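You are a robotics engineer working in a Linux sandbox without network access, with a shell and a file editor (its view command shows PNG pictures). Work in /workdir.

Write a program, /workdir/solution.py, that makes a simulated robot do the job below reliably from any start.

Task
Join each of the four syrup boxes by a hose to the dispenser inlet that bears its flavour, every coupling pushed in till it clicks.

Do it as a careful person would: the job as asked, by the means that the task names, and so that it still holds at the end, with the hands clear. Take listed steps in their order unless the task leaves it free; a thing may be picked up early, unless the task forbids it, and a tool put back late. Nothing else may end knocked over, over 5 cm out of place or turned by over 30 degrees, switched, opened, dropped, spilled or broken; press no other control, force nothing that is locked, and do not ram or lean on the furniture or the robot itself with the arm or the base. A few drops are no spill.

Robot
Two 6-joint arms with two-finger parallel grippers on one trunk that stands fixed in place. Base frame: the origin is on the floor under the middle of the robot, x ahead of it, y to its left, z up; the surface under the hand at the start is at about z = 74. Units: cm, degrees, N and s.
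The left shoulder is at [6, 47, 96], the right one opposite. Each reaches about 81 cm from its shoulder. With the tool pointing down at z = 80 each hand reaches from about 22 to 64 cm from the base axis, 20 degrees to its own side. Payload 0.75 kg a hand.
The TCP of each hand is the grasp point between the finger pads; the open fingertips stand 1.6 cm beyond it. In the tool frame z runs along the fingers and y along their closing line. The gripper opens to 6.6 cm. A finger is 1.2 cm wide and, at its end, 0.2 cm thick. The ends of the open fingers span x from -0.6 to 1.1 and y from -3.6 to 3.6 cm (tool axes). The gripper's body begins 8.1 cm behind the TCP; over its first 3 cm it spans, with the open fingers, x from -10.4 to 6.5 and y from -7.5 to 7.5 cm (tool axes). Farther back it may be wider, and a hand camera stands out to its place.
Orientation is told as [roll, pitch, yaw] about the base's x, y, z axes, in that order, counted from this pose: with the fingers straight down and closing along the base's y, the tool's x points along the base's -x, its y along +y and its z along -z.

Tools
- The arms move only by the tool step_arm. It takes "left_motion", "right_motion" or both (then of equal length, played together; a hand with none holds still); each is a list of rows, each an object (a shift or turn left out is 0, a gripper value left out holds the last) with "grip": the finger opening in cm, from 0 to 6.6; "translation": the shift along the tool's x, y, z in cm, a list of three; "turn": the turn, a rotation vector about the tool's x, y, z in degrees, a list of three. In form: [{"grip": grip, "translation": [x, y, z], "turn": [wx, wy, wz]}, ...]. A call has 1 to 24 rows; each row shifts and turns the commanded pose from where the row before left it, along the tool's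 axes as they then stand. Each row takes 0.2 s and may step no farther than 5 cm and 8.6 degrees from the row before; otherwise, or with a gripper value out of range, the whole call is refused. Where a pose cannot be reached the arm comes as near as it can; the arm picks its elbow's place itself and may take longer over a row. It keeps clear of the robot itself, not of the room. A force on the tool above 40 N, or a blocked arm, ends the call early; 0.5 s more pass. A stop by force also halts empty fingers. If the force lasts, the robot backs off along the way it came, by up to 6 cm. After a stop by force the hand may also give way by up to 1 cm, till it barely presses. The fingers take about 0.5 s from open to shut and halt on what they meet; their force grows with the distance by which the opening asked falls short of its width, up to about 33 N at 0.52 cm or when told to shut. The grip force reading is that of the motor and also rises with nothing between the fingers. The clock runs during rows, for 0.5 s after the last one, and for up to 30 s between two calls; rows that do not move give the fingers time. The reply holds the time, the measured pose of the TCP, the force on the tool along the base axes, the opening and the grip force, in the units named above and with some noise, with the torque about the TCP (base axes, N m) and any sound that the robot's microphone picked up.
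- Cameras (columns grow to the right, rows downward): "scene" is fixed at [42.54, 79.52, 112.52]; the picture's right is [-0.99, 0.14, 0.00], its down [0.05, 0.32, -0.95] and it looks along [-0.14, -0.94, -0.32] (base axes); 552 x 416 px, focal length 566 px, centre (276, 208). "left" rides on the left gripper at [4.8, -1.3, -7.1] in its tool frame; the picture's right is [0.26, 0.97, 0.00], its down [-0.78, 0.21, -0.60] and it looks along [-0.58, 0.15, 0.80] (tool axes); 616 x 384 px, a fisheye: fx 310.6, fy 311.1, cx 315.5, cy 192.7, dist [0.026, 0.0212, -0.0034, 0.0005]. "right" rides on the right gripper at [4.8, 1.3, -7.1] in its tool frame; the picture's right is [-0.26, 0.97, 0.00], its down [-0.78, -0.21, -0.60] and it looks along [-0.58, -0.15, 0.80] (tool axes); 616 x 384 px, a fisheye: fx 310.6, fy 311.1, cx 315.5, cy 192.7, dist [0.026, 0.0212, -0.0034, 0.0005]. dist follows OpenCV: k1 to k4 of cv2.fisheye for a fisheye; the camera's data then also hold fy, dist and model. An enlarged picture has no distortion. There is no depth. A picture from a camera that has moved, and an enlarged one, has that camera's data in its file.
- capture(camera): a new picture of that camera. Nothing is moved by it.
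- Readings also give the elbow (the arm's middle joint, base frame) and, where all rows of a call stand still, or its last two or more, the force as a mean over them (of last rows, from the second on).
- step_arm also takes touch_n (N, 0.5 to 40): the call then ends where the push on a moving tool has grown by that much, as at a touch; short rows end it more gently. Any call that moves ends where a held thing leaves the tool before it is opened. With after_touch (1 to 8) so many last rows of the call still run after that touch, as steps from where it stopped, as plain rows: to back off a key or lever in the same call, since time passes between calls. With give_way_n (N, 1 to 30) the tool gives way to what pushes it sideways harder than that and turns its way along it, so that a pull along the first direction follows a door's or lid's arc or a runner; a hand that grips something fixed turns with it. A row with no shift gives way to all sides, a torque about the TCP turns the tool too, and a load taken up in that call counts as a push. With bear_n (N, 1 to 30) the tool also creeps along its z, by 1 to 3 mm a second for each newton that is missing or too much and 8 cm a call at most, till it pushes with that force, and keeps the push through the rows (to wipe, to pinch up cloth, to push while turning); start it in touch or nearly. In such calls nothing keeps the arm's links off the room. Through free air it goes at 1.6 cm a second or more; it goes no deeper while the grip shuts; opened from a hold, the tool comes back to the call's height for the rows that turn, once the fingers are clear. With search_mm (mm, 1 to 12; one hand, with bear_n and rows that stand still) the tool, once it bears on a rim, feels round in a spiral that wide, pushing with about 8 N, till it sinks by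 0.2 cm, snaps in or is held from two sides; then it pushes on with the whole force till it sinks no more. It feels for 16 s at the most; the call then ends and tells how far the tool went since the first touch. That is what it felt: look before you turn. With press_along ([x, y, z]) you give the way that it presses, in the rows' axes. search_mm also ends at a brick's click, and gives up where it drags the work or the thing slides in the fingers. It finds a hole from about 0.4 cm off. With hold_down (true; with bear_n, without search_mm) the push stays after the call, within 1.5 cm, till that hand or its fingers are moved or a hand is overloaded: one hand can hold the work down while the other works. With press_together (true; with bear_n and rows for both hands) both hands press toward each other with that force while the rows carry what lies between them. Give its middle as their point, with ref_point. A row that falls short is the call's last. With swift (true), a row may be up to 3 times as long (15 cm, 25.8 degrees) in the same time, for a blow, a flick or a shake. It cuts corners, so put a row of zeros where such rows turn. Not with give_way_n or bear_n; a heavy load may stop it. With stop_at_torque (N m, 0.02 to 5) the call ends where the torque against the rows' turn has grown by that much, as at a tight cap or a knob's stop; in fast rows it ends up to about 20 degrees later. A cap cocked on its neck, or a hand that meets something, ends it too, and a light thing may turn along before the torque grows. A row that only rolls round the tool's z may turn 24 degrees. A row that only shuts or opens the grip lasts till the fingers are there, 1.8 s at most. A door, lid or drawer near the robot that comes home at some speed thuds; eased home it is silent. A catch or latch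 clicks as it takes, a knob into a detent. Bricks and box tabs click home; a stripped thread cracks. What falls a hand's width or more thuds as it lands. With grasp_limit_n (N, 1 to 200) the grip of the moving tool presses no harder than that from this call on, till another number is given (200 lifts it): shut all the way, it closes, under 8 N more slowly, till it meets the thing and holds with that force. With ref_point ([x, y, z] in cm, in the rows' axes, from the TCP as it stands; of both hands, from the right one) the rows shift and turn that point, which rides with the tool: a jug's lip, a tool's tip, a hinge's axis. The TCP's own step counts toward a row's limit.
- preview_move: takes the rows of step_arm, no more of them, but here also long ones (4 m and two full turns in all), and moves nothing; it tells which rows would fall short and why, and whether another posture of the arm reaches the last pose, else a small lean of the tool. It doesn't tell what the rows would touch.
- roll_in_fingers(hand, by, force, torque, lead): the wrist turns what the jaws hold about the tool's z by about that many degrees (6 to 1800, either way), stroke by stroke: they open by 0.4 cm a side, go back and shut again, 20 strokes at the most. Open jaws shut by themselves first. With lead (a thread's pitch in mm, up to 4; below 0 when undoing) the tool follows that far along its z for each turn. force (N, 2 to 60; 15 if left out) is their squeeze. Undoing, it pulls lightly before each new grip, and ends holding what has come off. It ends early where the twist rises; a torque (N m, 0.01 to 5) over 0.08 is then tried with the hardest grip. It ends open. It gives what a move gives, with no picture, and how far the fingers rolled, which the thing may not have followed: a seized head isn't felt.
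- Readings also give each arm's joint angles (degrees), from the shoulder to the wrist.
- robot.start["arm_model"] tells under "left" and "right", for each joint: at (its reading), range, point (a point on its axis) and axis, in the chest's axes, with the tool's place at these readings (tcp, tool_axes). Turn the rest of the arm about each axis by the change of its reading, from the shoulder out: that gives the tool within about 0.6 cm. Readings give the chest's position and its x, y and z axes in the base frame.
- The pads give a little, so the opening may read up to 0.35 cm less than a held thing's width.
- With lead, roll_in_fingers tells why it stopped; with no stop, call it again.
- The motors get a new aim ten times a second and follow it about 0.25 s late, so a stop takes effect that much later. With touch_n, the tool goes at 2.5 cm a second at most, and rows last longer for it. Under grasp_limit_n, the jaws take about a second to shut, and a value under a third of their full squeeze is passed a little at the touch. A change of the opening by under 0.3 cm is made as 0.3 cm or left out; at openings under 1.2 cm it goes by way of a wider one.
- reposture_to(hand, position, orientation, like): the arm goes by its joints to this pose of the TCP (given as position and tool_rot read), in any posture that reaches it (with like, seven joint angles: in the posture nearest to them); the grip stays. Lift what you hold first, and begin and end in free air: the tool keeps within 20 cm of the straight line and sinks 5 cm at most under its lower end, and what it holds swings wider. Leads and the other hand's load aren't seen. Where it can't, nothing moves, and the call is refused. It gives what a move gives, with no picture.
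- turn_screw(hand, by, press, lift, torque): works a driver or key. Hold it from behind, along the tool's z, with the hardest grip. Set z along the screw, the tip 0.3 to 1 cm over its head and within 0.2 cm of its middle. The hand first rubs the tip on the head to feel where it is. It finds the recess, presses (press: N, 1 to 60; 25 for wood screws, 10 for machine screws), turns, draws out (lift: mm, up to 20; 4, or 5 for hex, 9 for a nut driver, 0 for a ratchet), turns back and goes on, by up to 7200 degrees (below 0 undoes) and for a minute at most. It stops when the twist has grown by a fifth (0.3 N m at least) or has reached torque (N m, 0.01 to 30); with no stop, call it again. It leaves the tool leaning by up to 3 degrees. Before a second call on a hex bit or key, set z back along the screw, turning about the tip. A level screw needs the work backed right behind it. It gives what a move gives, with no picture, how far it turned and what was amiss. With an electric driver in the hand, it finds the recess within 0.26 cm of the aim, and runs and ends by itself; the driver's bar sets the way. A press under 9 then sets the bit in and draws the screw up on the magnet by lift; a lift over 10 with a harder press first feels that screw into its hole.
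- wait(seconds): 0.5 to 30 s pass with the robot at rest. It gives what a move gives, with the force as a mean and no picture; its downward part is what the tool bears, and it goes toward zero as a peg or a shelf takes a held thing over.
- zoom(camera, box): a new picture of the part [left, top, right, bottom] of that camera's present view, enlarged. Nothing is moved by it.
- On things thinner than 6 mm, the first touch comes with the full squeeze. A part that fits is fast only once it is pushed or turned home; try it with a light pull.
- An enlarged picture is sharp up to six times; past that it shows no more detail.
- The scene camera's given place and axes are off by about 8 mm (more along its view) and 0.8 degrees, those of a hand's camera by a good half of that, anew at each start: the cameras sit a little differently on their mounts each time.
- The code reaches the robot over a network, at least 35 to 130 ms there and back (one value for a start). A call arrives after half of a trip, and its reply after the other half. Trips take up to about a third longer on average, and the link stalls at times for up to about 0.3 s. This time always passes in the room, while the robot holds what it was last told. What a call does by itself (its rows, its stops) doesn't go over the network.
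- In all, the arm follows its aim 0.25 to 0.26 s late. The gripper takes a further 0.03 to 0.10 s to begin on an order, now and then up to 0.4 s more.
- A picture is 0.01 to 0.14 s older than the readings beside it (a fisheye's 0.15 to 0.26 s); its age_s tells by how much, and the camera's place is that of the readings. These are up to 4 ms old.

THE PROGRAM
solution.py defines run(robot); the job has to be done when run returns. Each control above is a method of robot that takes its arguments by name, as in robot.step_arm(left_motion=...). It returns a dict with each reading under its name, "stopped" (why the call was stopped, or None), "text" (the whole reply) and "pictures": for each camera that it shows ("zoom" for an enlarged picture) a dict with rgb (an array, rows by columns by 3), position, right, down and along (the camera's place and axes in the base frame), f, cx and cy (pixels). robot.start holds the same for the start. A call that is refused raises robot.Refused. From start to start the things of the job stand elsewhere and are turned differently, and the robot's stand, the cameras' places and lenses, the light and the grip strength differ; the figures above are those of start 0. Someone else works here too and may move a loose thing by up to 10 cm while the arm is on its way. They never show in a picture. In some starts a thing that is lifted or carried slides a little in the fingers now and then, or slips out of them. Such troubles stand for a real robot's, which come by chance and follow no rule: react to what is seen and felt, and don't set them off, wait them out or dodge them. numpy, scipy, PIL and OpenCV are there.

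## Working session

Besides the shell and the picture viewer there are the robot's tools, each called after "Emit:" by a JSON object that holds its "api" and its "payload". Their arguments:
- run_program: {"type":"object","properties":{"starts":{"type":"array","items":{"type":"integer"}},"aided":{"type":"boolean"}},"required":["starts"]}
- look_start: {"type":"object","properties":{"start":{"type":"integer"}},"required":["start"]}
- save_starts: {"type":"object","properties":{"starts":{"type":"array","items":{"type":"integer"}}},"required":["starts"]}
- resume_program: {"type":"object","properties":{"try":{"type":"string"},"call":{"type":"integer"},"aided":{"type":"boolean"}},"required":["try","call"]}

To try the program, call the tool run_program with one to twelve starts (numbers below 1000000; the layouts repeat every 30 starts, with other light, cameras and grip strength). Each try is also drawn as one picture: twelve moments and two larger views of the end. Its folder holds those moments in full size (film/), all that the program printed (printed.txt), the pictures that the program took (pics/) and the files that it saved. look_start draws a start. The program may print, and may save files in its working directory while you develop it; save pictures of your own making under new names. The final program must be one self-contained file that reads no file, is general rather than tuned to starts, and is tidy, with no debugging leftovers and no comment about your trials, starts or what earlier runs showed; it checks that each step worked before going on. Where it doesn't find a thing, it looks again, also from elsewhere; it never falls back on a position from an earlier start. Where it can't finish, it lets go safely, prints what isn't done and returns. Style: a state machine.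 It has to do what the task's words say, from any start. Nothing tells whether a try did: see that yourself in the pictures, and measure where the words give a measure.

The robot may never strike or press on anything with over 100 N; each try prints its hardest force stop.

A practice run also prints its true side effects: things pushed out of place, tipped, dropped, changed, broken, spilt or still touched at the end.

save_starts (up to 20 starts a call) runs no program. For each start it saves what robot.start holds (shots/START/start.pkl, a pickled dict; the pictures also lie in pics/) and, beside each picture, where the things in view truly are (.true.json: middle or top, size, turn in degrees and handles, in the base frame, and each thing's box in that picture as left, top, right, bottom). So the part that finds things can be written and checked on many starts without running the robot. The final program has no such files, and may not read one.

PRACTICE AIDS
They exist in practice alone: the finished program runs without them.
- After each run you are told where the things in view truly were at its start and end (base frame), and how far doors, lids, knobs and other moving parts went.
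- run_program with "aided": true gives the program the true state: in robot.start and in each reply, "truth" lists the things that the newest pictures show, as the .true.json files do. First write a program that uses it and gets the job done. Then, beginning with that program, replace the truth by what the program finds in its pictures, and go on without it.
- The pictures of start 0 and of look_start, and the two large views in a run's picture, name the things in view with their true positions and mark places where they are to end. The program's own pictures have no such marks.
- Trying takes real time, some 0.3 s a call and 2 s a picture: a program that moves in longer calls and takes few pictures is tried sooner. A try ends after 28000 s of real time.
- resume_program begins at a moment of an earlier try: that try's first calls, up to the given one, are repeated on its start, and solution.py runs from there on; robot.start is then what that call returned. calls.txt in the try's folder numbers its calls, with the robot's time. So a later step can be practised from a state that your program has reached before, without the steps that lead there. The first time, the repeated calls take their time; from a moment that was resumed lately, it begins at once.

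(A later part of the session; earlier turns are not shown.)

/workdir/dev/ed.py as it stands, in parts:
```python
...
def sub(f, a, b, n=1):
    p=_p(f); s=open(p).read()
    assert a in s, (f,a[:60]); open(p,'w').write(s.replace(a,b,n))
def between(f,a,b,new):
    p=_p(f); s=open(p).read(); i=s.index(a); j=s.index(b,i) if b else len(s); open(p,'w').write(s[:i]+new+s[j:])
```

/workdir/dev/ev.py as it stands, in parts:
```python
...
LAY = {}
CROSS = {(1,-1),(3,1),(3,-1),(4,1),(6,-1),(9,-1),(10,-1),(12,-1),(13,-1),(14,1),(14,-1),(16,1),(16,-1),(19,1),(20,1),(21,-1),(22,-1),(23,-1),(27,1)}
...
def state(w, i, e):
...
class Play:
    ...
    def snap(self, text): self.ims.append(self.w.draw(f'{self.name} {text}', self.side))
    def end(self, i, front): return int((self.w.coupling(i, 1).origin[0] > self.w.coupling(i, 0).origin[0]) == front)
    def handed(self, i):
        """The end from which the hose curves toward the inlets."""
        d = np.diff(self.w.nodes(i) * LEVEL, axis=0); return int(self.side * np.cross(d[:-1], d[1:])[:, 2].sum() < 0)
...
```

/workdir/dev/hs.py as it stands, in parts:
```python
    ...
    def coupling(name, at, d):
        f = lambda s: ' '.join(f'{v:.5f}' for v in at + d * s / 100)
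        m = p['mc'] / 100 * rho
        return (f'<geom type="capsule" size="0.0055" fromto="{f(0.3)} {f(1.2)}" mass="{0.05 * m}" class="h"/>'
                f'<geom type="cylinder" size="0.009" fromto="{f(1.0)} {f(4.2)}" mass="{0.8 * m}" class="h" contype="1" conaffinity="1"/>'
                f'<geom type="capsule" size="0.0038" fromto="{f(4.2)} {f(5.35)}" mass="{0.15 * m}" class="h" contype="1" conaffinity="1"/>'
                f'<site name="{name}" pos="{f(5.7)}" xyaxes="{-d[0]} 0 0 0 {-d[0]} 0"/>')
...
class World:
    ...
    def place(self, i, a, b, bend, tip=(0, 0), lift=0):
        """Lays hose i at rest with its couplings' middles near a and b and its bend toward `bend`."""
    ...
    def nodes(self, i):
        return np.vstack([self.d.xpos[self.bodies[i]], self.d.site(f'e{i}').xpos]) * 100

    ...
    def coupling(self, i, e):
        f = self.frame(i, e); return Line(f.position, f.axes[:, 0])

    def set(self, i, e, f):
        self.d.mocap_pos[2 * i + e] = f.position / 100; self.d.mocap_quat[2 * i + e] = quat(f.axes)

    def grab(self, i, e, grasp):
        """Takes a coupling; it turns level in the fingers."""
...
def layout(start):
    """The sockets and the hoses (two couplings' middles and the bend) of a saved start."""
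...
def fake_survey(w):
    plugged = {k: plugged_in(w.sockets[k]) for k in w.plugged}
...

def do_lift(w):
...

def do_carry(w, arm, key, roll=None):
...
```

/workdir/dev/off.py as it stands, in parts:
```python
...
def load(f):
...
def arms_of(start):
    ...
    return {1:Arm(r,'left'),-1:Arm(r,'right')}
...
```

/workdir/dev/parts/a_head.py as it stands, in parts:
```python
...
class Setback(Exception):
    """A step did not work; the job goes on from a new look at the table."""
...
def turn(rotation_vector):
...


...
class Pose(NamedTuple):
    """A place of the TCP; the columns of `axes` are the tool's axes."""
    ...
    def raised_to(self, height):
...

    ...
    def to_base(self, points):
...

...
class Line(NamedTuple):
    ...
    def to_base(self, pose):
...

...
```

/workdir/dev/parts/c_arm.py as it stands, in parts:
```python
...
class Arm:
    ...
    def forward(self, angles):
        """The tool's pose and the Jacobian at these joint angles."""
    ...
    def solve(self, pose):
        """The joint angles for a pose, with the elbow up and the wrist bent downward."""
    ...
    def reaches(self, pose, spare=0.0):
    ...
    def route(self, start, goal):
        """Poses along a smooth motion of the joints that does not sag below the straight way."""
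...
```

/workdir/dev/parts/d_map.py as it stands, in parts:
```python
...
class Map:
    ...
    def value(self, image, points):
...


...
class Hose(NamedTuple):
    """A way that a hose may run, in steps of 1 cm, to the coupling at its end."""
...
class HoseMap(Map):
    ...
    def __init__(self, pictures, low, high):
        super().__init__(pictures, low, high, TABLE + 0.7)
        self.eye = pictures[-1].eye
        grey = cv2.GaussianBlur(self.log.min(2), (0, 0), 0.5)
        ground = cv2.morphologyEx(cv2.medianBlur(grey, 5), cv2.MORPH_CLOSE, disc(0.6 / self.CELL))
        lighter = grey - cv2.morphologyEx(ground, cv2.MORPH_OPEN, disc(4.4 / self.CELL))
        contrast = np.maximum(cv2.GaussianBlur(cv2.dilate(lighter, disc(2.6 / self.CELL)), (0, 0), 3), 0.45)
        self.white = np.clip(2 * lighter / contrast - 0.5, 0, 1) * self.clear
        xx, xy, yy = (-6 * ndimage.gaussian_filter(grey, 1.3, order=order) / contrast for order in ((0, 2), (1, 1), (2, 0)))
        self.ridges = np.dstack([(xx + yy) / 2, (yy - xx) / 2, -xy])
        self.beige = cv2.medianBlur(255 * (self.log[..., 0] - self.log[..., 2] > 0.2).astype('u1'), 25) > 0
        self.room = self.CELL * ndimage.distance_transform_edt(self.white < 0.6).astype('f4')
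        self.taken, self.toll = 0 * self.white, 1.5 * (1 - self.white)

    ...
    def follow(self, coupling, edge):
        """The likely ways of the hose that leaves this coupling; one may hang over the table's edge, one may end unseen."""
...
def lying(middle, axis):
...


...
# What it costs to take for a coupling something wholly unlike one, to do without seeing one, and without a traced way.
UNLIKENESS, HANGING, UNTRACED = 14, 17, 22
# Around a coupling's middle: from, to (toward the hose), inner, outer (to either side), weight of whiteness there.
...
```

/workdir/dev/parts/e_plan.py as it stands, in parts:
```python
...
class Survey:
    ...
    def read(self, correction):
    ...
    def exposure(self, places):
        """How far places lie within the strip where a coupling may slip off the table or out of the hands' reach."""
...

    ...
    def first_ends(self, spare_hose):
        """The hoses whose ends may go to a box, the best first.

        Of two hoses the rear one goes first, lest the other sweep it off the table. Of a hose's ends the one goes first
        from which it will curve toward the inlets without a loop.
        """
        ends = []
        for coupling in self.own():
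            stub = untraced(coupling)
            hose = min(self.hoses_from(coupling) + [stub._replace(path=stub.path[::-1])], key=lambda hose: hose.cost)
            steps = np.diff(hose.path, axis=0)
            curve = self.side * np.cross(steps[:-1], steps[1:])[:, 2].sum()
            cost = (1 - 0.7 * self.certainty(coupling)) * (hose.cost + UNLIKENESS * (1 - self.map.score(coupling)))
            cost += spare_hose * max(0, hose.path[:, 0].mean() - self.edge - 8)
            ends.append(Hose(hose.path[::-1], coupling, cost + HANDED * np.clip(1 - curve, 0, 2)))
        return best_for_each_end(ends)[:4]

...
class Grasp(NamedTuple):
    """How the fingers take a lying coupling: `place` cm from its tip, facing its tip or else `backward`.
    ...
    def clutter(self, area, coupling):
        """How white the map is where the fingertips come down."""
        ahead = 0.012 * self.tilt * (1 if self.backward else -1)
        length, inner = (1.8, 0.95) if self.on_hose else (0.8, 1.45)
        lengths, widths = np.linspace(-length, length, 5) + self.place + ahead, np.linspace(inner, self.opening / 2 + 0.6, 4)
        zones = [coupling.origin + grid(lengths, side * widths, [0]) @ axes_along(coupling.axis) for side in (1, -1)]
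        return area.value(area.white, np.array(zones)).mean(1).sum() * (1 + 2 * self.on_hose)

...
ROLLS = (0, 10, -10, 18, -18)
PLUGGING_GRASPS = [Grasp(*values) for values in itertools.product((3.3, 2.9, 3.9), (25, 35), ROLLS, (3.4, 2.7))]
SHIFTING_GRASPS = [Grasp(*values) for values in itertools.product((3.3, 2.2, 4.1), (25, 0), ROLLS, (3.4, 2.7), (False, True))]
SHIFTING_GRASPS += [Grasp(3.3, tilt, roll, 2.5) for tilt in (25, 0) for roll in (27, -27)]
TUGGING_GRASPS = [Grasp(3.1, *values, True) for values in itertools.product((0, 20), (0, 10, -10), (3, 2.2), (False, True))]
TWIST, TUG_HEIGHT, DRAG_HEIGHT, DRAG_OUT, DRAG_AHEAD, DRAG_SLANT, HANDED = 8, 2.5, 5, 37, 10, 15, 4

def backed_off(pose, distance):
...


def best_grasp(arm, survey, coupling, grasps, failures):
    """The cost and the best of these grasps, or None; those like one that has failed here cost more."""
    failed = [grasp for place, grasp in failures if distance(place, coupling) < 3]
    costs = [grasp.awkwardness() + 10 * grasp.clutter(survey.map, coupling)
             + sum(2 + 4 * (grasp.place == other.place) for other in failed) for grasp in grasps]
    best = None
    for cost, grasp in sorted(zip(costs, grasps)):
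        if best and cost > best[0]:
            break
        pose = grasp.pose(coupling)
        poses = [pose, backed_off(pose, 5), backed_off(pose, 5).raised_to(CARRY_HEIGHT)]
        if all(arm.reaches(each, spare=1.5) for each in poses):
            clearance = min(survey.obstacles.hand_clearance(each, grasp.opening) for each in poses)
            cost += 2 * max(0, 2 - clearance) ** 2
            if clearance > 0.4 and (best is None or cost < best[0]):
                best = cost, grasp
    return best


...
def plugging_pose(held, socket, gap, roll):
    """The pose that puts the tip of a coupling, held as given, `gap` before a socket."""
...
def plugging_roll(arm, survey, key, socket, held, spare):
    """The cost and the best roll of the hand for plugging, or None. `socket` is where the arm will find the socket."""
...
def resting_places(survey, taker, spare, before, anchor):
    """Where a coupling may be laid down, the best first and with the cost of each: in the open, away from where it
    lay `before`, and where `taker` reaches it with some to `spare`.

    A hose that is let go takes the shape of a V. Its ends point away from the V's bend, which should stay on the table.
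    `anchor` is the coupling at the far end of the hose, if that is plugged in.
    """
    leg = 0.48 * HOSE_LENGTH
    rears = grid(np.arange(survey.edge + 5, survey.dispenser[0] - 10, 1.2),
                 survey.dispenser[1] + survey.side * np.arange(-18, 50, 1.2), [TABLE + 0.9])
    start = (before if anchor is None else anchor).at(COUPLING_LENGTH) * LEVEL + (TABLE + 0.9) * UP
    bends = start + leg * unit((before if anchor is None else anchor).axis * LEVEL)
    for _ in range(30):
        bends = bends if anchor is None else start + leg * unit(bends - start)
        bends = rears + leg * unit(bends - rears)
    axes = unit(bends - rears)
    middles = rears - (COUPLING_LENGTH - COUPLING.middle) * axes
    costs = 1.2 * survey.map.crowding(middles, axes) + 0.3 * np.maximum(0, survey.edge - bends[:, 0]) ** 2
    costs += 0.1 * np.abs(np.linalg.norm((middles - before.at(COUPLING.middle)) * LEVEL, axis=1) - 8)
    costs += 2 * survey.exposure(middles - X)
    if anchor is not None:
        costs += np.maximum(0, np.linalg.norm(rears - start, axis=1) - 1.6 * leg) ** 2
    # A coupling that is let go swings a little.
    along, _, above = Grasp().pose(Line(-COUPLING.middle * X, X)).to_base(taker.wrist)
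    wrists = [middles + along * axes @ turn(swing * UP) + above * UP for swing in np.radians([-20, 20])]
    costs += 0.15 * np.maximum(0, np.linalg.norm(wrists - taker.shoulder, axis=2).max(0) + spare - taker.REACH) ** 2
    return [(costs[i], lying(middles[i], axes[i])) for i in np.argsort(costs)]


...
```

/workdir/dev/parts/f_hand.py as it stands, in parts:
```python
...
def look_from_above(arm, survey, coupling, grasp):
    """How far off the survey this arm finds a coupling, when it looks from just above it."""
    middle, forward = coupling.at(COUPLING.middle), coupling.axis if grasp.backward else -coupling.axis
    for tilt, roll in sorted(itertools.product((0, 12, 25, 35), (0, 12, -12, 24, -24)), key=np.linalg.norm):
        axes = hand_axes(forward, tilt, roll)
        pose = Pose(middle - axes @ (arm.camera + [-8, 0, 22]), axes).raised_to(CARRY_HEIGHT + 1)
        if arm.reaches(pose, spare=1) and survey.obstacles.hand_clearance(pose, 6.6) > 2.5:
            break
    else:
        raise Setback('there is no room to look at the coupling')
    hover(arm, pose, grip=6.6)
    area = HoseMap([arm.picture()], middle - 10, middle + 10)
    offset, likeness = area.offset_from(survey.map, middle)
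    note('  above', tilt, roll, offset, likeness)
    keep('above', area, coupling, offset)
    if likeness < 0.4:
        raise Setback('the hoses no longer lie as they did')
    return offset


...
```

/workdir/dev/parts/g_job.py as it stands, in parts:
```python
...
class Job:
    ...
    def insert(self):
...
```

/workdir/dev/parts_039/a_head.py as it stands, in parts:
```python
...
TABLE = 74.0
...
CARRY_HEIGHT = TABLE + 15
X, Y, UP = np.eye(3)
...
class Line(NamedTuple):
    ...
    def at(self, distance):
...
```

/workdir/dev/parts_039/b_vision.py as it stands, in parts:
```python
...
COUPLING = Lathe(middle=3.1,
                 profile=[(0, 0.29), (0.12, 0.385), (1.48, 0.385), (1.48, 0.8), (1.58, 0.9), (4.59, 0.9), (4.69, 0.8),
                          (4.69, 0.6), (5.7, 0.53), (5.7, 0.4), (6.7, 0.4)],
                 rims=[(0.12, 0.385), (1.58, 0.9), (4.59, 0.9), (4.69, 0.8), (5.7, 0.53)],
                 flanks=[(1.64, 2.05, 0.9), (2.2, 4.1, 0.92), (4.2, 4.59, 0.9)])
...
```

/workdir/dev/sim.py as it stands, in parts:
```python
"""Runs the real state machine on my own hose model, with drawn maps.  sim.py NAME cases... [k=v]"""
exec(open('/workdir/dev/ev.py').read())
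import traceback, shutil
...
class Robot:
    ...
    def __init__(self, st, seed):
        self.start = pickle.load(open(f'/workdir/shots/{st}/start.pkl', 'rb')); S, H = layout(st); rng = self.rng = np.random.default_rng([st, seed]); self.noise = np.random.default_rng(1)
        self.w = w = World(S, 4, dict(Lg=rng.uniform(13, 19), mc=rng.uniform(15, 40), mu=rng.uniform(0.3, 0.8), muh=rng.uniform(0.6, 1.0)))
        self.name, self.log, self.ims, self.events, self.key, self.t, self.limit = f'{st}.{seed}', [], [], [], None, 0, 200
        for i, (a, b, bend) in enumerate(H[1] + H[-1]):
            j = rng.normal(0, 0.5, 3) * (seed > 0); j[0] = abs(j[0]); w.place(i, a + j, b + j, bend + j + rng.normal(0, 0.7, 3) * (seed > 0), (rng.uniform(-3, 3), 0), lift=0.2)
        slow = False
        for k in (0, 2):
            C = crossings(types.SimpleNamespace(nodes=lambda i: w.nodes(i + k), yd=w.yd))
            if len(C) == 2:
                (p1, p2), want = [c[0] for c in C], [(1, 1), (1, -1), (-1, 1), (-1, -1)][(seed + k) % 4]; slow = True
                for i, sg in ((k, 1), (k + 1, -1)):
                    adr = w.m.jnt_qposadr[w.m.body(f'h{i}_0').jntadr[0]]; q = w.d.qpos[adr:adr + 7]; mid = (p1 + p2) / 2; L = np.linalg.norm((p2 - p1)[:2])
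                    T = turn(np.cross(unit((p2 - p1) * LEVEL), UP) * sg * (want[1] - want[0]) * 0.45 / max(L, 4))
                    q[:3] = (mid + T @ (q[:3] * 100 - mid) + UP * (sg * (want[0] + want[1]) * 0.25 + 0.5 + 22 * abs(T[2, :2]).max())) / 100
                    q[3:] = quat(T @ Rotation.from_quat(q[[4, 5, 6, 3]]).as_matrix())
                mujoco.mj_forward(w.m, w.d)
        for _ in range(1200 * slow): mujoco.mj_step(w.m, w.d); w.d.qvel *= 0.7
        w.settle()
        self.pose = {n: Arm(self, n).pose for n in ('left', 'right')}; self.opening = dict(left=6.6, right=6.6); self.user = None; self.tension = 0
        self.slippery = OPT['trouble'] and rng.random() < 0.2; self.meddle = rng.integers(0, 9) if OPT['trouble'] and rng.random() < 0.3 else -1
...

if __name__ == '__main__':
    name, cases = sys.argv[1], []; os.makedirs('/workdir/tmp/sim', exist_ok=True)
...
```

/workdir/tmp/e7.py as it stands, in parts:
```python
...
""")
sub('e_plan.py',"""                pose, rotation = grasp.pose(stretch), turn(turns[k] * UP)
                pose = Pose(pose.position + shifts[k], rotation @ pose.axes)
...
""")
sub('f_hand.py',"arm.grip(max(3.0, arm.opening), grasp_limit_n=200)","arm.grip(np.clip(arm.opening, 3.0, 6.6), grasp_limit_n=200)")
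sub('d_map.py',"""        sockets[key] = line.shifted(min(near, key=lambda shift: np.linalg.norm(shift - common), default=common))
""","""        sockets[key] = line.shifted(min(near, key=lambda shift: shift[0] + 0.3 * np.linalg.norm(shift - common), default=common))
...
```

View /workdir/tmp/v.png

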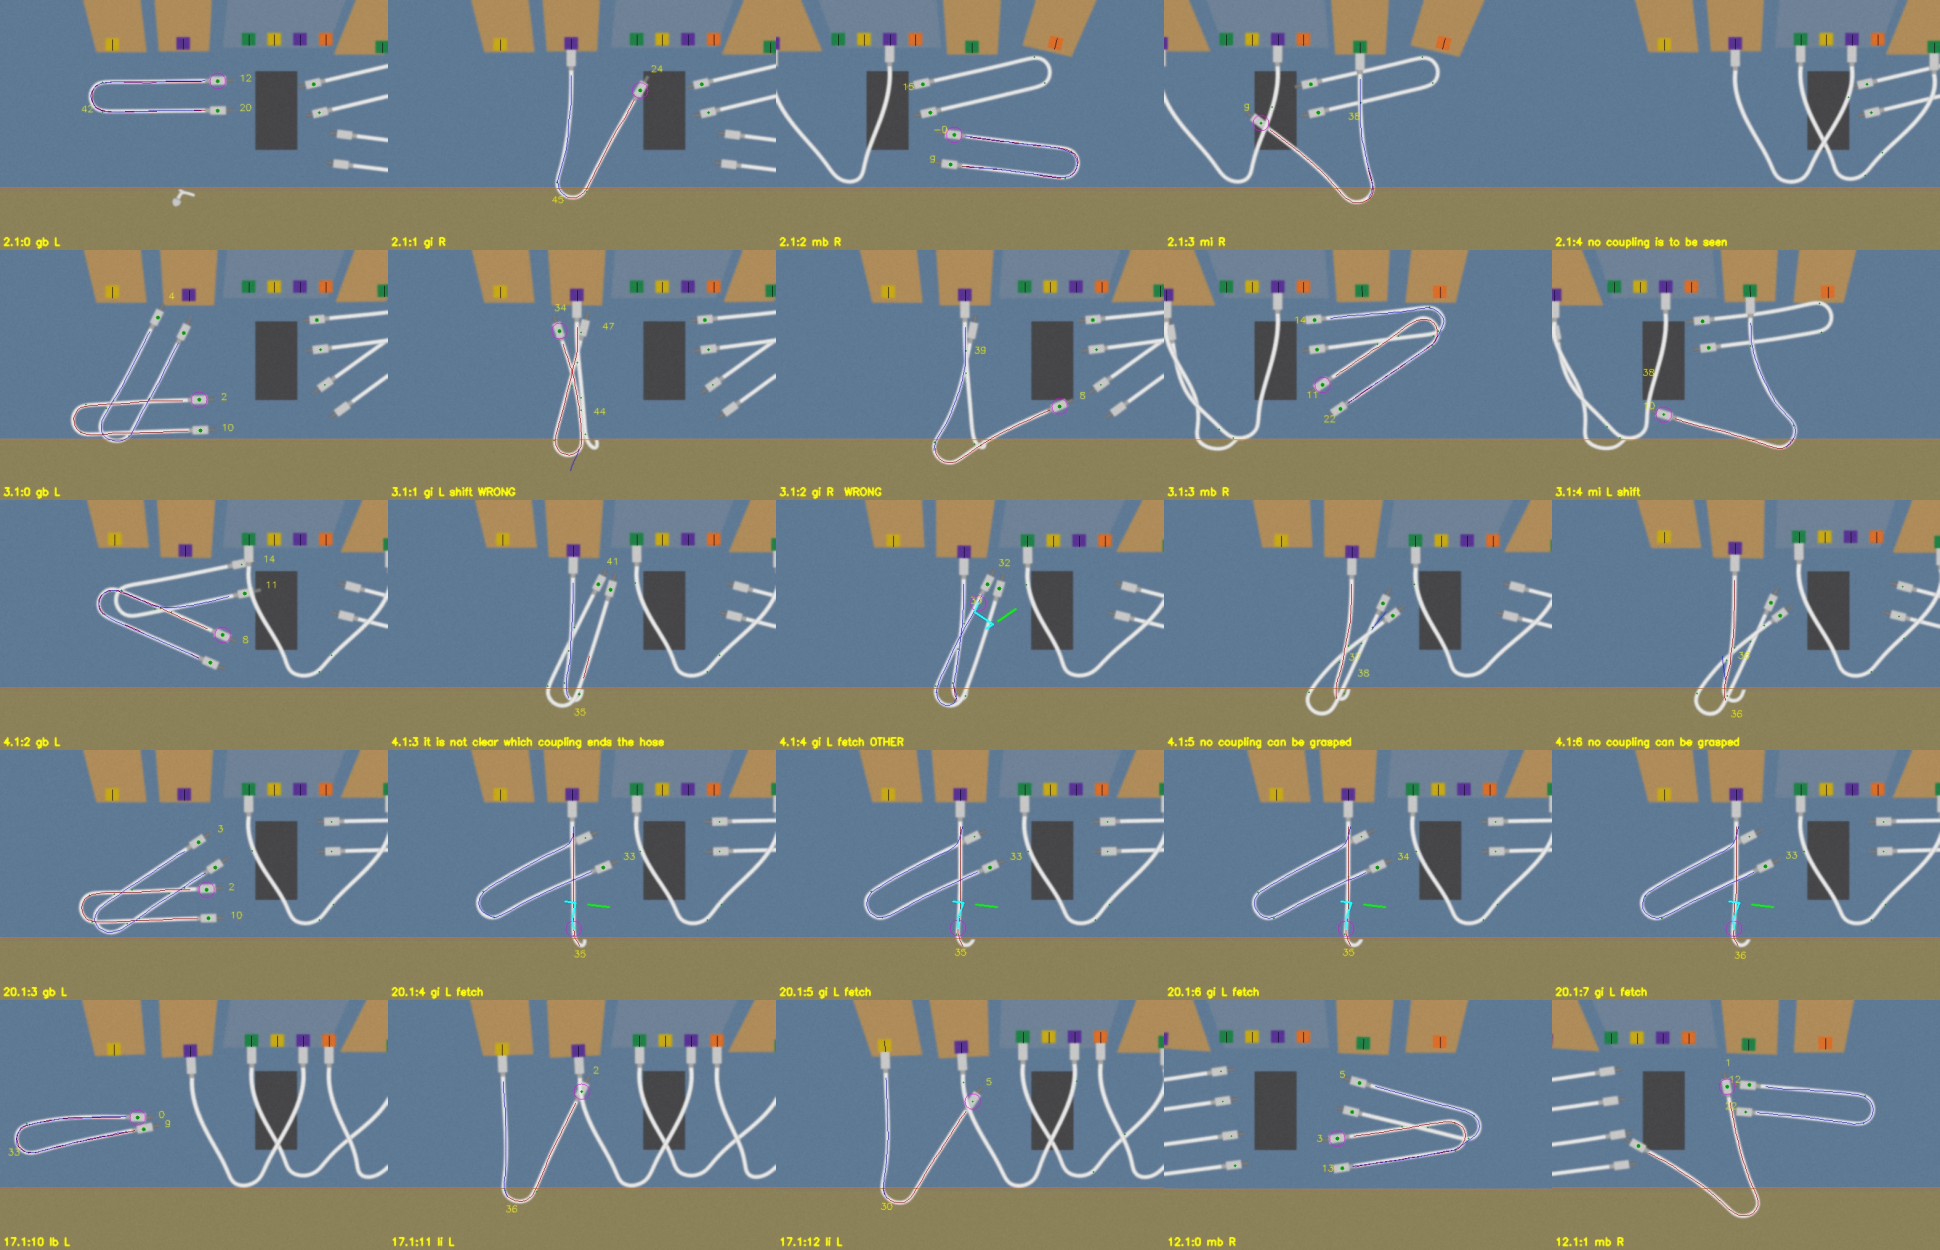

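```bash
cd /workdir; export OMP_NUM_THREADS=1 OPENBLAS_NUM_THREADS=1
cat > tmp/s12.py <<'E'
"""first carry variants"""
exec(open('/workdir/dev/ev.py').read())
CASES=[(st,sd,k) for st,sd in sorted(CROSS) for k in (4,1,2,3)]+[(st,sd,1) for st in range(30) for sd in (1,-1) if (st,sd) not in CROSS]
def save(p): return p.w.d.qpos.copy(),p.w.par,p.name
def make(c):
    p=Play(*c); return c,(save(p) if min(p.w.nodes(i)[:,2].min() for i in (0,1))>73 else None)
if not os.path.exists('/workdir/tmp/init.pkl'):
    with Pool(2) as pool: pickle.dump({c:s for c,s in pool.map(make,CASES,4) if s},open('/workdir/tmp/init.pkl','wb'))
INIT=pickle.load(open('/workdir/tmp/init.pkl','rb'))
def restore(c):
    st,side,seed=c
    if st not in LAY: LAY[st]=layout(st),arms_of(st),{}
    p=Play.__new__(Play); (S,H),p.arms,p.ways=LAY[st]; q,par,p.name=INIT[c]; p.side=side; p.w=World(S,2,par); p.w.d.qpos[:]=q; mujoco.mj_forward(p.w.m,p.w.d)
    p.events,p.ims,p.arm=[],[],p.arms[side]; p.outer,p.inner=('lemon','grape') if side>0 else ('peach','mint'); p.snap('start'); return p
def sight(p,key):
    w,arm=p.w,p.arm; s=w.sockets[key]; roll=(plugging_roll(arm,fake_survey(w),key,s,w.held,0) or (0,0))[1]; axes=plugging_pose(w.held,s,0,roll).axes
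    for v in ((-4.5,-7,20),(-4.5,7,20),(-10,-9,24),(-2,9,24)):
        pose=Pose(s.origin-axes@(arm.camera+np.multiply(v,[1,-arm.side,1])),axes).raised_to(CARRY_HEIGHT)
        if arm.reaches(pose): break
    return pose
def go(p,pose,step=3.5): p.w.follow(p.arm.route(p.w.hand,pose),step)
def trial(job):
    name,c=job; p=restore(c); w=p.w; key=p.inner,'box'; kw=eval('dict('+name+')')
    i=kw.get('hose',0); e=p.handed(i)^kw.get('left',0); B0=w.nodes(1-i); w.grab(i,e,Grasp()); do_lift(w); S=sight(p,key); h=w.hand
    if 'via' in kw:
        for dx,dy,z,share,*tilt in kw['via']:   # place relative to the socket (y outward); None: where the hand is
            s=w.sockets[key].origin; axes=p.arm.forward(p.arm.solve(h)+share*(p.arm.solve(S)-p.arm.solve(h)))[0].axes if share<=1 else turn((share-1)*np.pi/2*p.side*UP)@S.axes
            if tilt: axes=axes@turn(np.radians(tilt[0])*Y)
            pose=Pose(np.array([h.position[0] if dx is None else s[0]+dx,h.position[1] if dy is None else s[1]+dy*p.side,z]),axes)
            if not p.arm.reaches(pose): p.events.append('unreach')
            w.follow([pose],kw.get('step',3)); p.snap('via')
    do_carry(w,p.arm,key); p.snap('plugged'); f=w.coupling(i,1-e).at(3.1); st=state(w,i,1-e); B=w.nodes(1-i)
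    p.events+=[st] if st!='open' else ['edge'] if f[0]<max(w.edge+3,24) else ['box'] if f[0]>w.xf-6 else []
    if B[:,2].max()<73: p.events.append('Blost')
    elif min(w.coupling(1-i,k).at(3)[2] for k in (0,1))<73: p.events.append('Bhang')
    if np.linalg.norm(B-B0,axis=1).max()>8: p.events.append('Bmoved')
    pickle.dump([cv2.imencode('.jpg',x)[1] for x in p.ims],open(f'/workdir/tmp/ev/{kw.get("n","v")}_{p.name}.pkl','wb'))
    return c,p.name,p.events,(f[0]-w.xf,(f[1]-w.sockets[key].origin[1])*p.side)
def report(name,cases):
    t=time.time()
    with Pool(2) as pool: R=pool.map(trial,[(name,c) for c in cases],3)
    print(name,f'({time.time()-t:.0f}s)')
    for sel in (False,True):
        Q=[r for r in R if (r[0][:2] in CROSS)==sel]
        if Q: print('   ',len(Q),dict(sorted(Counter(e for r in Q for e in set(r[2])).items())),'F',np.percentile([r[3] for r in Q],[10,50,90],axis=0).T.round(0).tolist(),*[r[1] for r in Q if {'fell','Blost'}&set(r[2])][:8],flush=True)
if __name__=='__main__':
    for name in sys.argv[1:]: report(name,list(INIT))
E
python3 tmp/s12.py "n='a'" "n='l',left=1" "n='f',hose=1" "n='h',via=[(None,None,104,0),(-8,0,106,1)]" "n='t',via=[(-5,0,90,0)]"
```

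```text
n='a' (102s)
    40 {'Bmoved': 1, 'edge': 10, 'fell': 1} F [[-26.0, -22.0, -14.0], [-23.0, -19.0, -14.0]] 29R1
    76 {'Bmoved': 39, 'edge': 12, 'fell': 20} F [[-28.0, -22.0, -14.0], [-23.0, -17.0, -2.0]] 1R1AB 1R2BA 3R1AB 3L3BBAA 4L1AB 4L2BA 12R4AA 12R1AB
n='l',left=1 (139s)
    40 {'Bmoved': 1, 'box': 1} F [[-14.0, -12.0, -8.0], [-12.0, -8.0, -5.0]]
    76 {'Bmoved': 30, 'box': 1, 'covered': 4} F [[-14.0, -10.0, -7.0], [-13.0, -9.0, -1.0]]
n='f',hose=1 (128s)
    40 {'box': 2} F [[-10.0, -8.0, -6.0], [-15.0, -10.0, -5.0]]
    76 {'Bhang': 1, 'Blost': 2, 'Bmoved': 32, 'box': 7, 'covered': 2} F [[-12.0, -8.0, -6.0], [-15.0, -8.0, -2.0]] 3L2ABAB 20L2ABAB
n='h',via=[(None,None,104,0),(-8,0,106,1)] (88s)
    40 {'Bmoved': 1, 'edge': 8, 'fell': 13} F [[-30.0, -24.0, -12.0], [-23.0, -15.0, -2.0]] 1L1 2R1 5R1 6L1 8R1 11L1 15R1 19R1
    76 {'Bmoved': 42, 'box': 3, 'edge': 9, 'fell': 33} F [[-28.0, -20.0, -11.0], [-23.0, -6.0, -0.0]] 1R1AB 1R2BA 3R4AA 3R1AB 3R2BA 3L3BBAA 4L1AB 4L2BA
Still running in the background as job /tmp/bash_jobs.1000/9500c9d6cb2e (pid 10872).
```

```bash
cat /tmp/bash_jobs.1000/9500c9d6cb2e/stdout | tail -4; cat /tmp/bash_jobs.1000/9500c9d6cb2e/rc; ps aux | grep -c "s12.py"
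```

```text
    76 {'Bmoved': 42, 'box': 3, 'edge': 9, 'fell': 33} F [[-28.0, -20.0, -11.0], [-23.0, -6.0, -0.0]] 1R1AB 1R2BA 3R4AA 3R1AB 3R2BA 3L3BBAA 4L1AB 4L2BA
n='t',via=[(-5,0,90,0)] (122s)
    40 {'Bmoved': 1, 'edge': 7, 'fell': 4} F [[-27.0, -22.0, -12.0], [-23.0, -19.0, -14.0]] 2R1 17R1 29L1 29R1
    76 {'Bmoved': 42, 'edge': 13, 'fell': 23} F [[-28.0, -22.0, -15.0], [-22.0, -16.0, -1.0]] 1R4AA 1R1AB 1R2BA 3L4AABB 3L1AABB 3L2ABAB 3L3BBAA 4L1AB
0
1
```

```bash
cd /workdir; export OMP_NUM_THREADS=1 OPENBLAS_NUM_THREADS=1
python3 - <<'E'
import sys; sys.path.insert(0,'dev')
from ed import *
sub('e_plan.py','''            ends.append(Hose(hose.path[::-1], coupling, cost + HANDED * np.clip(1 - curve, 0, 2)))
''','''            exposure = self.exposure(hose.end.at(COUPLING.middle) - 2 * X)
            ends.append(Hose(hose.path[::-1], coupling, cost + HANDED * np.clip(1 + curve, 0, 2) + min(12, 3 * exposure)))
''')
sub('e_plan.py','DRAG_SLANT, HANDED = 8, 2.5, 5, 37, 10, 15, 4','DRAG_SLANT, HANDED = 8, 2.5, 5, 37, 10, 15, 2')
sub('sim.py','''            j = rng.normal(0, 0.5, 3) * (seed > 0); j[0] = abs(j[0]); w.place(i, a + j, b + j, bend + j + rng.normal(0, 0.7, 3) * (seed > 0), (rng.uniform(-3, 3), 0), lift=0.2)''',
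'''            j = rng.normal(0, 0.5, 3) * (seed > 0); j[0] = max(j[0], w.edge + 1.5 - min(a[0], b[0]), w.edge + 3 - bend[0]); w.place(i, a + j, b + j, bend + j + rng.normal(0, 0.7, 3) * (seed > 0), (rng.uniform(-3, 3), 0), lift=0.2)''')
E
python3 dev/sr.py b v 6 200 18.1:5-10 22.1:4-9 15.1:3-8 14.1:1-12; python3 dev/sr.py b l 22.1 4 4 | head; (python3 dev/sim.py c all.1 > tmp/c.out 2>&1 &)
```

```text
MAP 4 gi R shift 
[138] go_to_coupling
SETBACK go_to_coupling there is no room to look at the coupling
[138] release
[138] look
[144] choose
  ends 8.0@[29.8  1. ] 34.6@[-0.49 27.21] 41.3@[26.37 26.4 ] 41.5@[31.12 29.56]
  target ('grape', 'inlet') {('right', 25): np.float64(2.0), ('right', 35): np.float64(1.1)}
  plan 21.49 right L([29.8 -2.  74.9] [0. 1. 0.]) Grasp(place=4.1, tilt=0, roll=0, opening=3.4, backward=False, on_hose=False) put_down 
```

View /workdir/tmp/v.png

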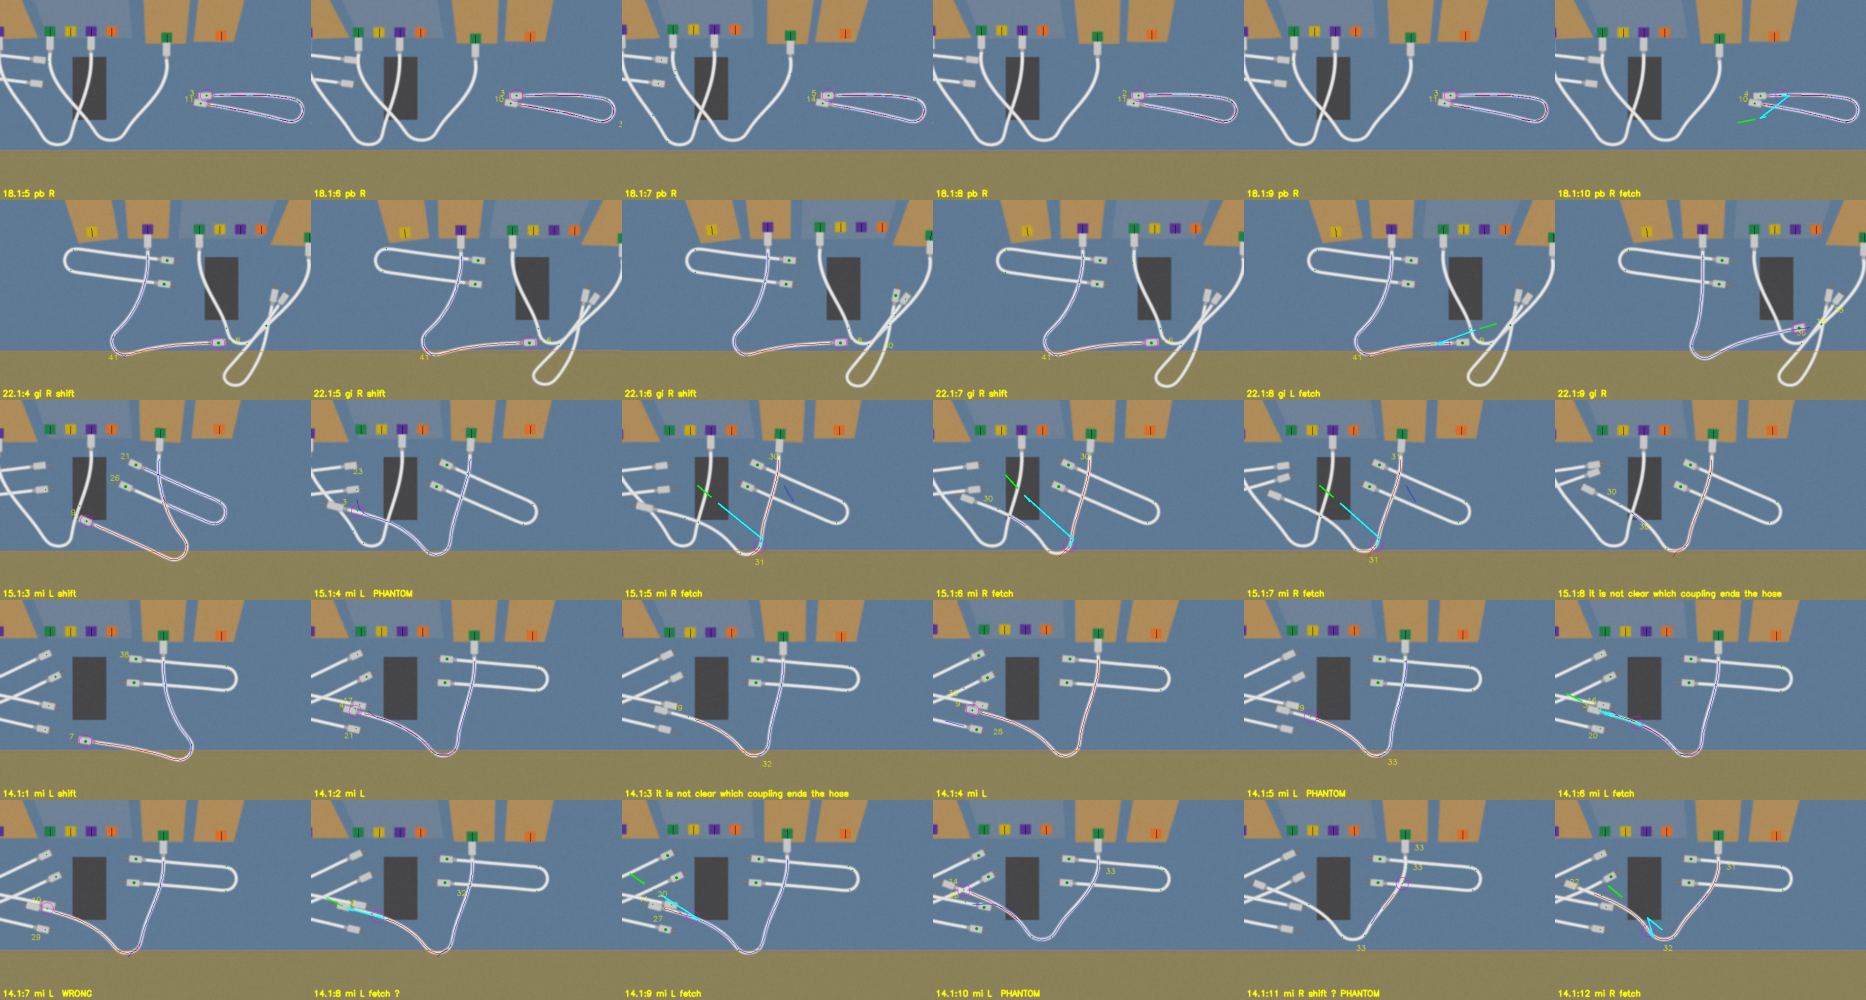

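```bash
cd /workdir; export OMP_NUM_THREADS=1 OPENBLAS_NUM_THREADS=1
python3 - <<'E'
import sys; sys.path.insert(0,'dev')
from ed import *
sub('d_map.py','ndimage.distance_transform_edt(self.white < 0.6)','ndimage.distance_transform_edt(self.clear & (self.white < 0.6))')
sub('d_map.py','UNLIKENESS, HANGING, UNTRACED = 14, 17, 22','UNLIKENESS, HANGING, UNTRACED = 14, 17, 32')
between('e_plan.py','    # A coupling that is let go swings a little.','    return [(costs[i], lying','''    # A coupling that is let go swings a little; the hand may lean toward its shoulder.
    wrists = [[middles + along * swung + aside * np.cross(UP, swung) + above * UP
               for roll in (15, -15) for along, aside, above in [Grasp(roll=roll).pose(lying(0 * X, X)).to_base(taker.wrist) - TABLE * UP]]
              for swung in (axes @ turn(swing * UP) for swing in np.radians([-15, 15]))]
    stretches = np.linalg.norm(wrists - taker.shoulder, axis=3).min(1).max(0)
    costs += 0.3 * np.maximum(0, stretches + spare - taker.REACH) ** 2
''')
sub('e_plan.py','(25, 35), ROLLS, (3.4, 2.7))]','(25, 35), ROLLS, (3.4, 2.7, 2.2))]')
sub('e_plan.py','(25, 0), ROLLS, (3.4, 2.7), (False, True))]','(25, 0), ROLLS, (3.4, 2.7, 2.2), (False, True))]')
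sub('e_plan.py','''        return area.value(area.white, np.array(zones)).mean(1).sum() * (1 + 2 * self.on_hose)''',
'''        # Fingers that are hardly open wedge themselves in beside the coupling.
        return area.value(area.white, np.array(zones)).mean(1).sum() * (3 if self.on_hose else 0.5 if self.opening < 2.3 else 1)''')
sub('e_plan.py','sum(2 + 4 * (grasp.place == other.place) for other in failed)','sum(3 + 2 * (grasp.place == other.place) + 2 * (grasp.opening == other.opening) for other in failed)')
sub('f_hand.py','''        raise Setback('there is no room to look at the coupling')
''','''        pose = backed_off(grasp.pose(coupling), 5).raised_to(CARRY_HEIGHT)
''')
E
sleep 560; cat tmp/c.out; python3 dev/sr.py c 0
```

```text
c ok 4/10 steps 30.6 time 111 {'guard': 2, 'TAUT': 1, 'slip': 2} {'shift': 107, '!choo:clewhicouend': 9, '?': 9, '!pick:finholwhathe': 18, 'fetch': 35, '!pick:fincomdowsom': 9, 'drag': 10, 'WRONG': 12, '!draw:hoscau': 3, 'OTHER': 2, 'PHANTOM': 13, '!go_t:coudoeopewhe': 23, '!inse:for': 1, '!put_:for': 1, '!choo:cougra': 3, '!put_:helthileftoo': 2, '!pick:helthileftoo': 3}
```

```bash
cd /workdir; for i in $(seq 55); do pgrep -f "sim.py c" >/dev/null || break; sleep 10; done; python3 dev/sr.py c 16
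```

```text
c ok 7/21 steps 29.8 time 105 {'guard': 4, 'TAUT': 1, 'slip': 7} {'shift': 224, '!choo:clewhicouend': 16, '?': 18, '!pick:finholwhathe': 27, 'fetch': 85, '!pick:fincomdowsom': 18, 'drag': 20, 'WRONG': 23, '!draw:hoscau': 16, 'OTHER': 3, 'PHANTOM': 22, '!go_t:coudoeopewhe': 33, '!inse:for': 1, '!put_:for': 1, '!choo:cougra': 16, '!put_:helthileftoo': 7, '!pick:helthileftoo': 9, 'VHOSE': 13, '!inse:helthileftoo': 1, '!choo:cousee': 2}
0.1 BAD 0:gb L|gi L shift|gi R shift|gi L shift|4:gi L shift|gi L shift|gi L shift|gi L shift|8:gi L shift|gi L shift|gi L shift|gi L shift|12:gi L shift|gi L shift|gi L shift|gi L shift|16:gi L shift|gi L shift|gi L shift|gi L shift|20:gi L shift|gi L shift|gi L shift|gi L shift|24:gi L shift|gi L shift|gi L shift|gi L shift|28:gi L shift
1.1 ok 0:gb L|gi R|mb R|!choo:clewhicouend|4:mi R shift ?|!pick:finholwhathe|mi R shift ?|!pick:finholwhathe|mi R|!pick:finholwhathe|mi R|!pick:finholwhathe|8:mi R|!pick:finholwhathe|mi R fetch|mi R fetch|mi R|!pick:fincomdowsom|12:mi R|!pick:fincomdowsom|mi R|!pick:fincomdowsom|mi R|!pick:fincomdowsom|mi R|!pick:finholwhathe|16:mi R fetch|mi R|lb L drag|!pick:finholwhathe|lb L drag|20:lb L|li L shift|li R|pb R drag|24:pb R
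2.1 ok guard 0:gb L|gi L shift|!pick:fincomdowsom|gi L fetch|gi R shift|4:gi L shift|!pick:fincomdowsom|!choo:clewhicouend|gi L shift|!pick:finholwhathe|gi R shift ? WRONG|8:gi L fetch|gi R|mb R|mi R|12:lb L drag|lb L|li L fetch|!draw:hoscau|li L fetch|16:li R|pb R|pi R fetch|pi R
3.1 BAD TAUT 0:gb L|!choo:clewhicouend|gi L shift|gi R shift|4:gi L fetch OTHER|gi L shift ? PHANTOM|!go_t:coudoeopewhe|gi R WRONG|mb R|8:!choo:clewhicouend|mi L WRONG|!pick:finholwhathe|mi L WRONG|lb L WRONG|!inse:for|!put_:for|12:lb L PHANTOM|!go_t:coudoeopewhe|lb L shift WRONG|!go_t:coudoeopewhe|lb L WRONG|!go_t:coudoeopewhe|lb L PHANTOM|!go_t:coudoeopewhe|16:lb L PHANTOM|!go_t:coudoeopewhe|lb L shift WRONG|!go_t:coudoeopewhe|
4.1 BAD guard 0:mb R|mi R shift|mi L|gb L|4:!choo:clewhicouend|gi L shift ?|gi L|pb R drag|8:pb R|pi R PHANTOM|!go_t:coudoeopewhe|!choo:cougra|pi R fetch|!draw:hoscau|12:pi R fetch|pi R|!go_t:coudoeopewhe|pi R fetch|pi R|!go_t:coudoeopewhe|16:pi R fetch|pi R|!go_t:coudoeopewhe|pi R fetch|pi R PHANTOM|!go_t:coudoeopewhe|20:pi R fetch|pi R|!go_t:coudoeopewhe|pi R fetch|!choo:cougra|24:pi R fetch|!draw:hoscau|pi R fetch|!pick:finholw
5.1 ok 0:mb R|mi R shift|!pick:fincomdowsom|mi R shift|!pick:finholwhathe|mi R shift|!pick:finholwhathe|4:mi R fetch|mi R shift|mi R shift|mi R shift|8:mi L shift|!choo:clewhicouend|mi L WRONG|gb L|12:gi L|!go_t:coudoeopewhe|gi L fetch|gi L|pb R drag|16:pb R|pi R fetch|pi R fetch|pi R shift|20:pi R|lb L drag|lb L|li L fetch|24:li L
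6.1 BAD 0:gb L|gi L shift|!pick:finholwhathe|gi L shift|!pick:fincomdowsom|gi L fetch|4:gi L shift|gi R shift|gi L shift|gi L shift|8:gi R shift|gi L shift|gi R shift|gi L shift|12:gi R shift|gi L shift|gi R shift|gi L shift|16:gi R shift|gi L shift|gi R shift|!choo:clewhicouend|20:gi L shift|gi R shift|gi L shift|gi R shift|24:gi L shift|gi R shift|gi L shift|gi R shift|28:gi L shift
7.1 BAD slip 0:mb R|mi R shift|mi R shift|mi R shift|4:mi R shift|!pick:finholwhathe|mi R shift|!pick:fincomdowsom|!choo:clewhicouend|mi R shift|8:mi R shift|!put_:helthileftoo|mi R shift|mi R shift|mi R shift|!pick:helthileftoo|12:mi R shift|!pick:helthileftoo|mi R fetch ?|mi R fetch|mi R shift|16:mi R fetch ?|mi R shift|mi R shift|mi R shift|20:mi R shift|mi R shift|mi R shift|!put_:helthileftoo|mi R shift|24:mi R shift|mi R sh
8.1 ok slip 0:gb L|gi L shift|gi R shift|gi R|4:mb R|mi R|lb L drag|lb L|8:li L fetch|li R|pb R drag|pb R|!pick:helthileftoo|12:pb R|pi R fetch|pi R fetch|pi R
9.1 BAD slip 0:mb R|mi R fetch|mi R shift|!choo:clewhicouend|4:mi R shift|mi R shift|mi R shift|mi R shift|8:mi R shift|!pick:helthileftoo|mi R shift|mi R shift|mi L WRONG|12:gb L|!choo:clewhicouend|gi L shift ?|gi L|16:pb R WRONG|pi R fetch VHOSE|pi R fetch VHOSE|pi R fetch VHOSE|20:pi R fetch VHOSE|pi R fetch VHOSE|pi R fetch VHOSE|pi R fetch VHOSE|24:pi R fetch VHOSE|pi R fetch VHOSE|pi R fetch VHOSE|pi R fetch VHOSE|28:pi R f
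10.1 BAD 0:gb L|gi R|mb R|!choo:clewhicouend|4:mi R shift ?|!pick:finholwhathe|mi R shift ?|!pick:finholwhathe|mi R|!pick:finholwhathe|mi R|!pick:finholwhathe|8:mi R fetch OTHER|mi R|lb L drag|lb L|12:li L fetch|li R|!go_t:coudoeopewhe|li R fetch|li R WRONG|16:pb R WRONG|pi R shift PHANTOM|!go_t:coudoeopewhe|pi R PHANTOM|!go_t:coudoeopewhe|pi R PHANTOM|!go_t:coudoeopewhe|20:pi R PHANTOM|!go_t:coudoeopewhe|pi R shift PHANTOM|!
12.1 BAD slip 0:mb R|!inse:helthileftoo|mb R|mi R shift|mi R shift|4:mi R shift|mi R shift|mi R shift|!choo:clewhicouend|8:mi R shift|mi R shift|mi R shift ?|mi R shift|12:mi R shift|mi R shift ?|mi R shift|!put_:helthileftoo|mi R shift|16:mi R shift|mi R shift|mi R shift|mi R shift|20:mi R shift|mi R shift|mi R shift|mi R shift|24:mi R shift|!put_:helthileftoo|mi R shift|mi R shift|mi R shift|28:mi R shift|!pick:helthileftoo
13.1 BAD guard slip 0:gb L|gi R|mb R|mi R|!pick:finholwhathe|4:mi R|lb L drag|lb L|li L fetch|8:li R|pb R drag|pb R|!pick:helthileftoo|pb R|12:pi R fetch|!draw:hoscau|pi R fetch|!draw:hoscau|pi R fetch|!draw:hoscau|pi R fetch|!draw:hoscau|16:pi R fetch|!draw:hoscau|pi R fetch|!draw:hoscau|pi R fetch|!draw:hoscau|pi R fetch|!draw:hoscau|20:pi R fetch|!draw:hoscau|pi R fetch|pi R fetch|pi R fetch|!pick:finholwhathe|24:pi R fetch|!pick:fin
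14.1 BAD slip 0:mb R|mi R shift|!pick:finholwhathe|mi R shift|!pick:finholwhathe|mi R shift|4:!choo:clewhicouend|mi R shift|!pick:helthileftoo|mi R shift|!put_:helthileftoo|mi R shift|8:mi R shift|mi R shift|mi R shift|mi R shift|12:mi R shift|mi L shift|!put_:helthileftoo|mi R shift ?|mi L shift|16:mi L|!go_t:coudoeopewhe|mi R fetch ?|mi L shift|mi R shift|20:mi R shift|mi R shift|mi R shift|mi R shift|24:mi R shift|!put_:helthil
15.1 BAD guard 0:gb L|gi L shift|!pick:finholwhathe|gi L shift|gi R shift|4:gi R PHANTOM|!pick:fincomdowsom|gi R WRONG|mb R|mi R shift|8:!choo:clewhicouend|mi L shift ?|mi R shift WRONG|mi L WRONG|12:lb L drag|lb L|li L fetch|!choo:cougra|16:!choo:cougra|!choo:cougra|li R fetch|li L fetch|!draw:hoscau|20:li R shift PHANTOM|!go_t:coudoeopewhe|li R shift PHANTOM|!go_t:coudoeopewhe|li L shift PHANTOM|!go_t:coudoeopewhe|li L fetch|!dra
16.1 BAD 0:mb R|mi R shift|!pick:fincomdowsom|mi R shift|!pick:fincomdowsom|mi R fetch|4:mi R shift|!pick:fincomdowsom|mi R shift|mi R shift|mi R shift|8:mi R shift|mi R shift|mi R shift|mi R shift|12:mi R shift|mi R shift|mi R shift|mi R shift|16:mi R shift|mi R shift|mi R shift|mi R shift|20:mi R shift|mi R shift|mi R shift|mi R shift|24:mi R shift|mi R shift|mi R shift|mi R shift|28:mi R shift
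17.1 BAD 0:mb R|mi R shift|!pick:finholwhathe|mi R shift|!pick:fincomdowsom|mi R fetch|4:mi L shift|mi L WRONG|gb L WRONG|gi L PHANTOM|!go_t:coudoeopewhe|8:!choo:clewhicouend|gi L fetch ? OTHER|gi L WRONG|pb R drag|12:pb R|pi R fetch|pi R PHANTOM|!go_t:coudoeopewhe|pi R fetch|!pick:finholwhathe|16:pi R fetch|pi R fetch|!draw:hoscau|pi R PHANTOM|!go_t:coudoeopewhe|pi R fetch|20:pi R|lb L drag|lb L|li L fetch|24:li L fetch|li L
18.1 BAD slip 0:mb R|mi R shift|mi R shift|mi R shift|4:mi R shift|mi L shift|mi R shift|mi R shift|8:mi R shift|!pick:helthileftoo|mi R shift|!pick:finholwhathe|mi L WRONG|gb L WRONG|12:gi L fetch VHOSE|!draw:hoscau|!choo:cougra|!choo:cougra|!choo:cougra|16:!choo:cougra|!choo:cougra|!choo:cougra|!choo:cougra|20:!choo:cougra|!choo:cougra|!choo:cougra
19.1 ok 0:mb R|mi R|gb L|gi L|!pick:fincomdowsom|4:gi L|!pick:fincomdowsom|gi L|!pick:fincomdowsom|gi L fetch|gi R|8:pb R drag|pb R|pi R shift|pi R|12:lb L drag|lb L|li L shift|li L
20.1 ok 0:mb R|mi R shift|!pick:fincomdowsom|mi R fetch|mi R shift|4:mi L shift|mi L|gb L|!choo:clewhicouend|8:gi L shift ? WRONG|gi L shift ?|gi L shift PHANTOM|!go_t:coudoeopewhe|gi L|12:pb R drag|pb R|pi R|!go_t:coudoeopewhe|pi R fetch|16:pi R|lb L|li L
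```

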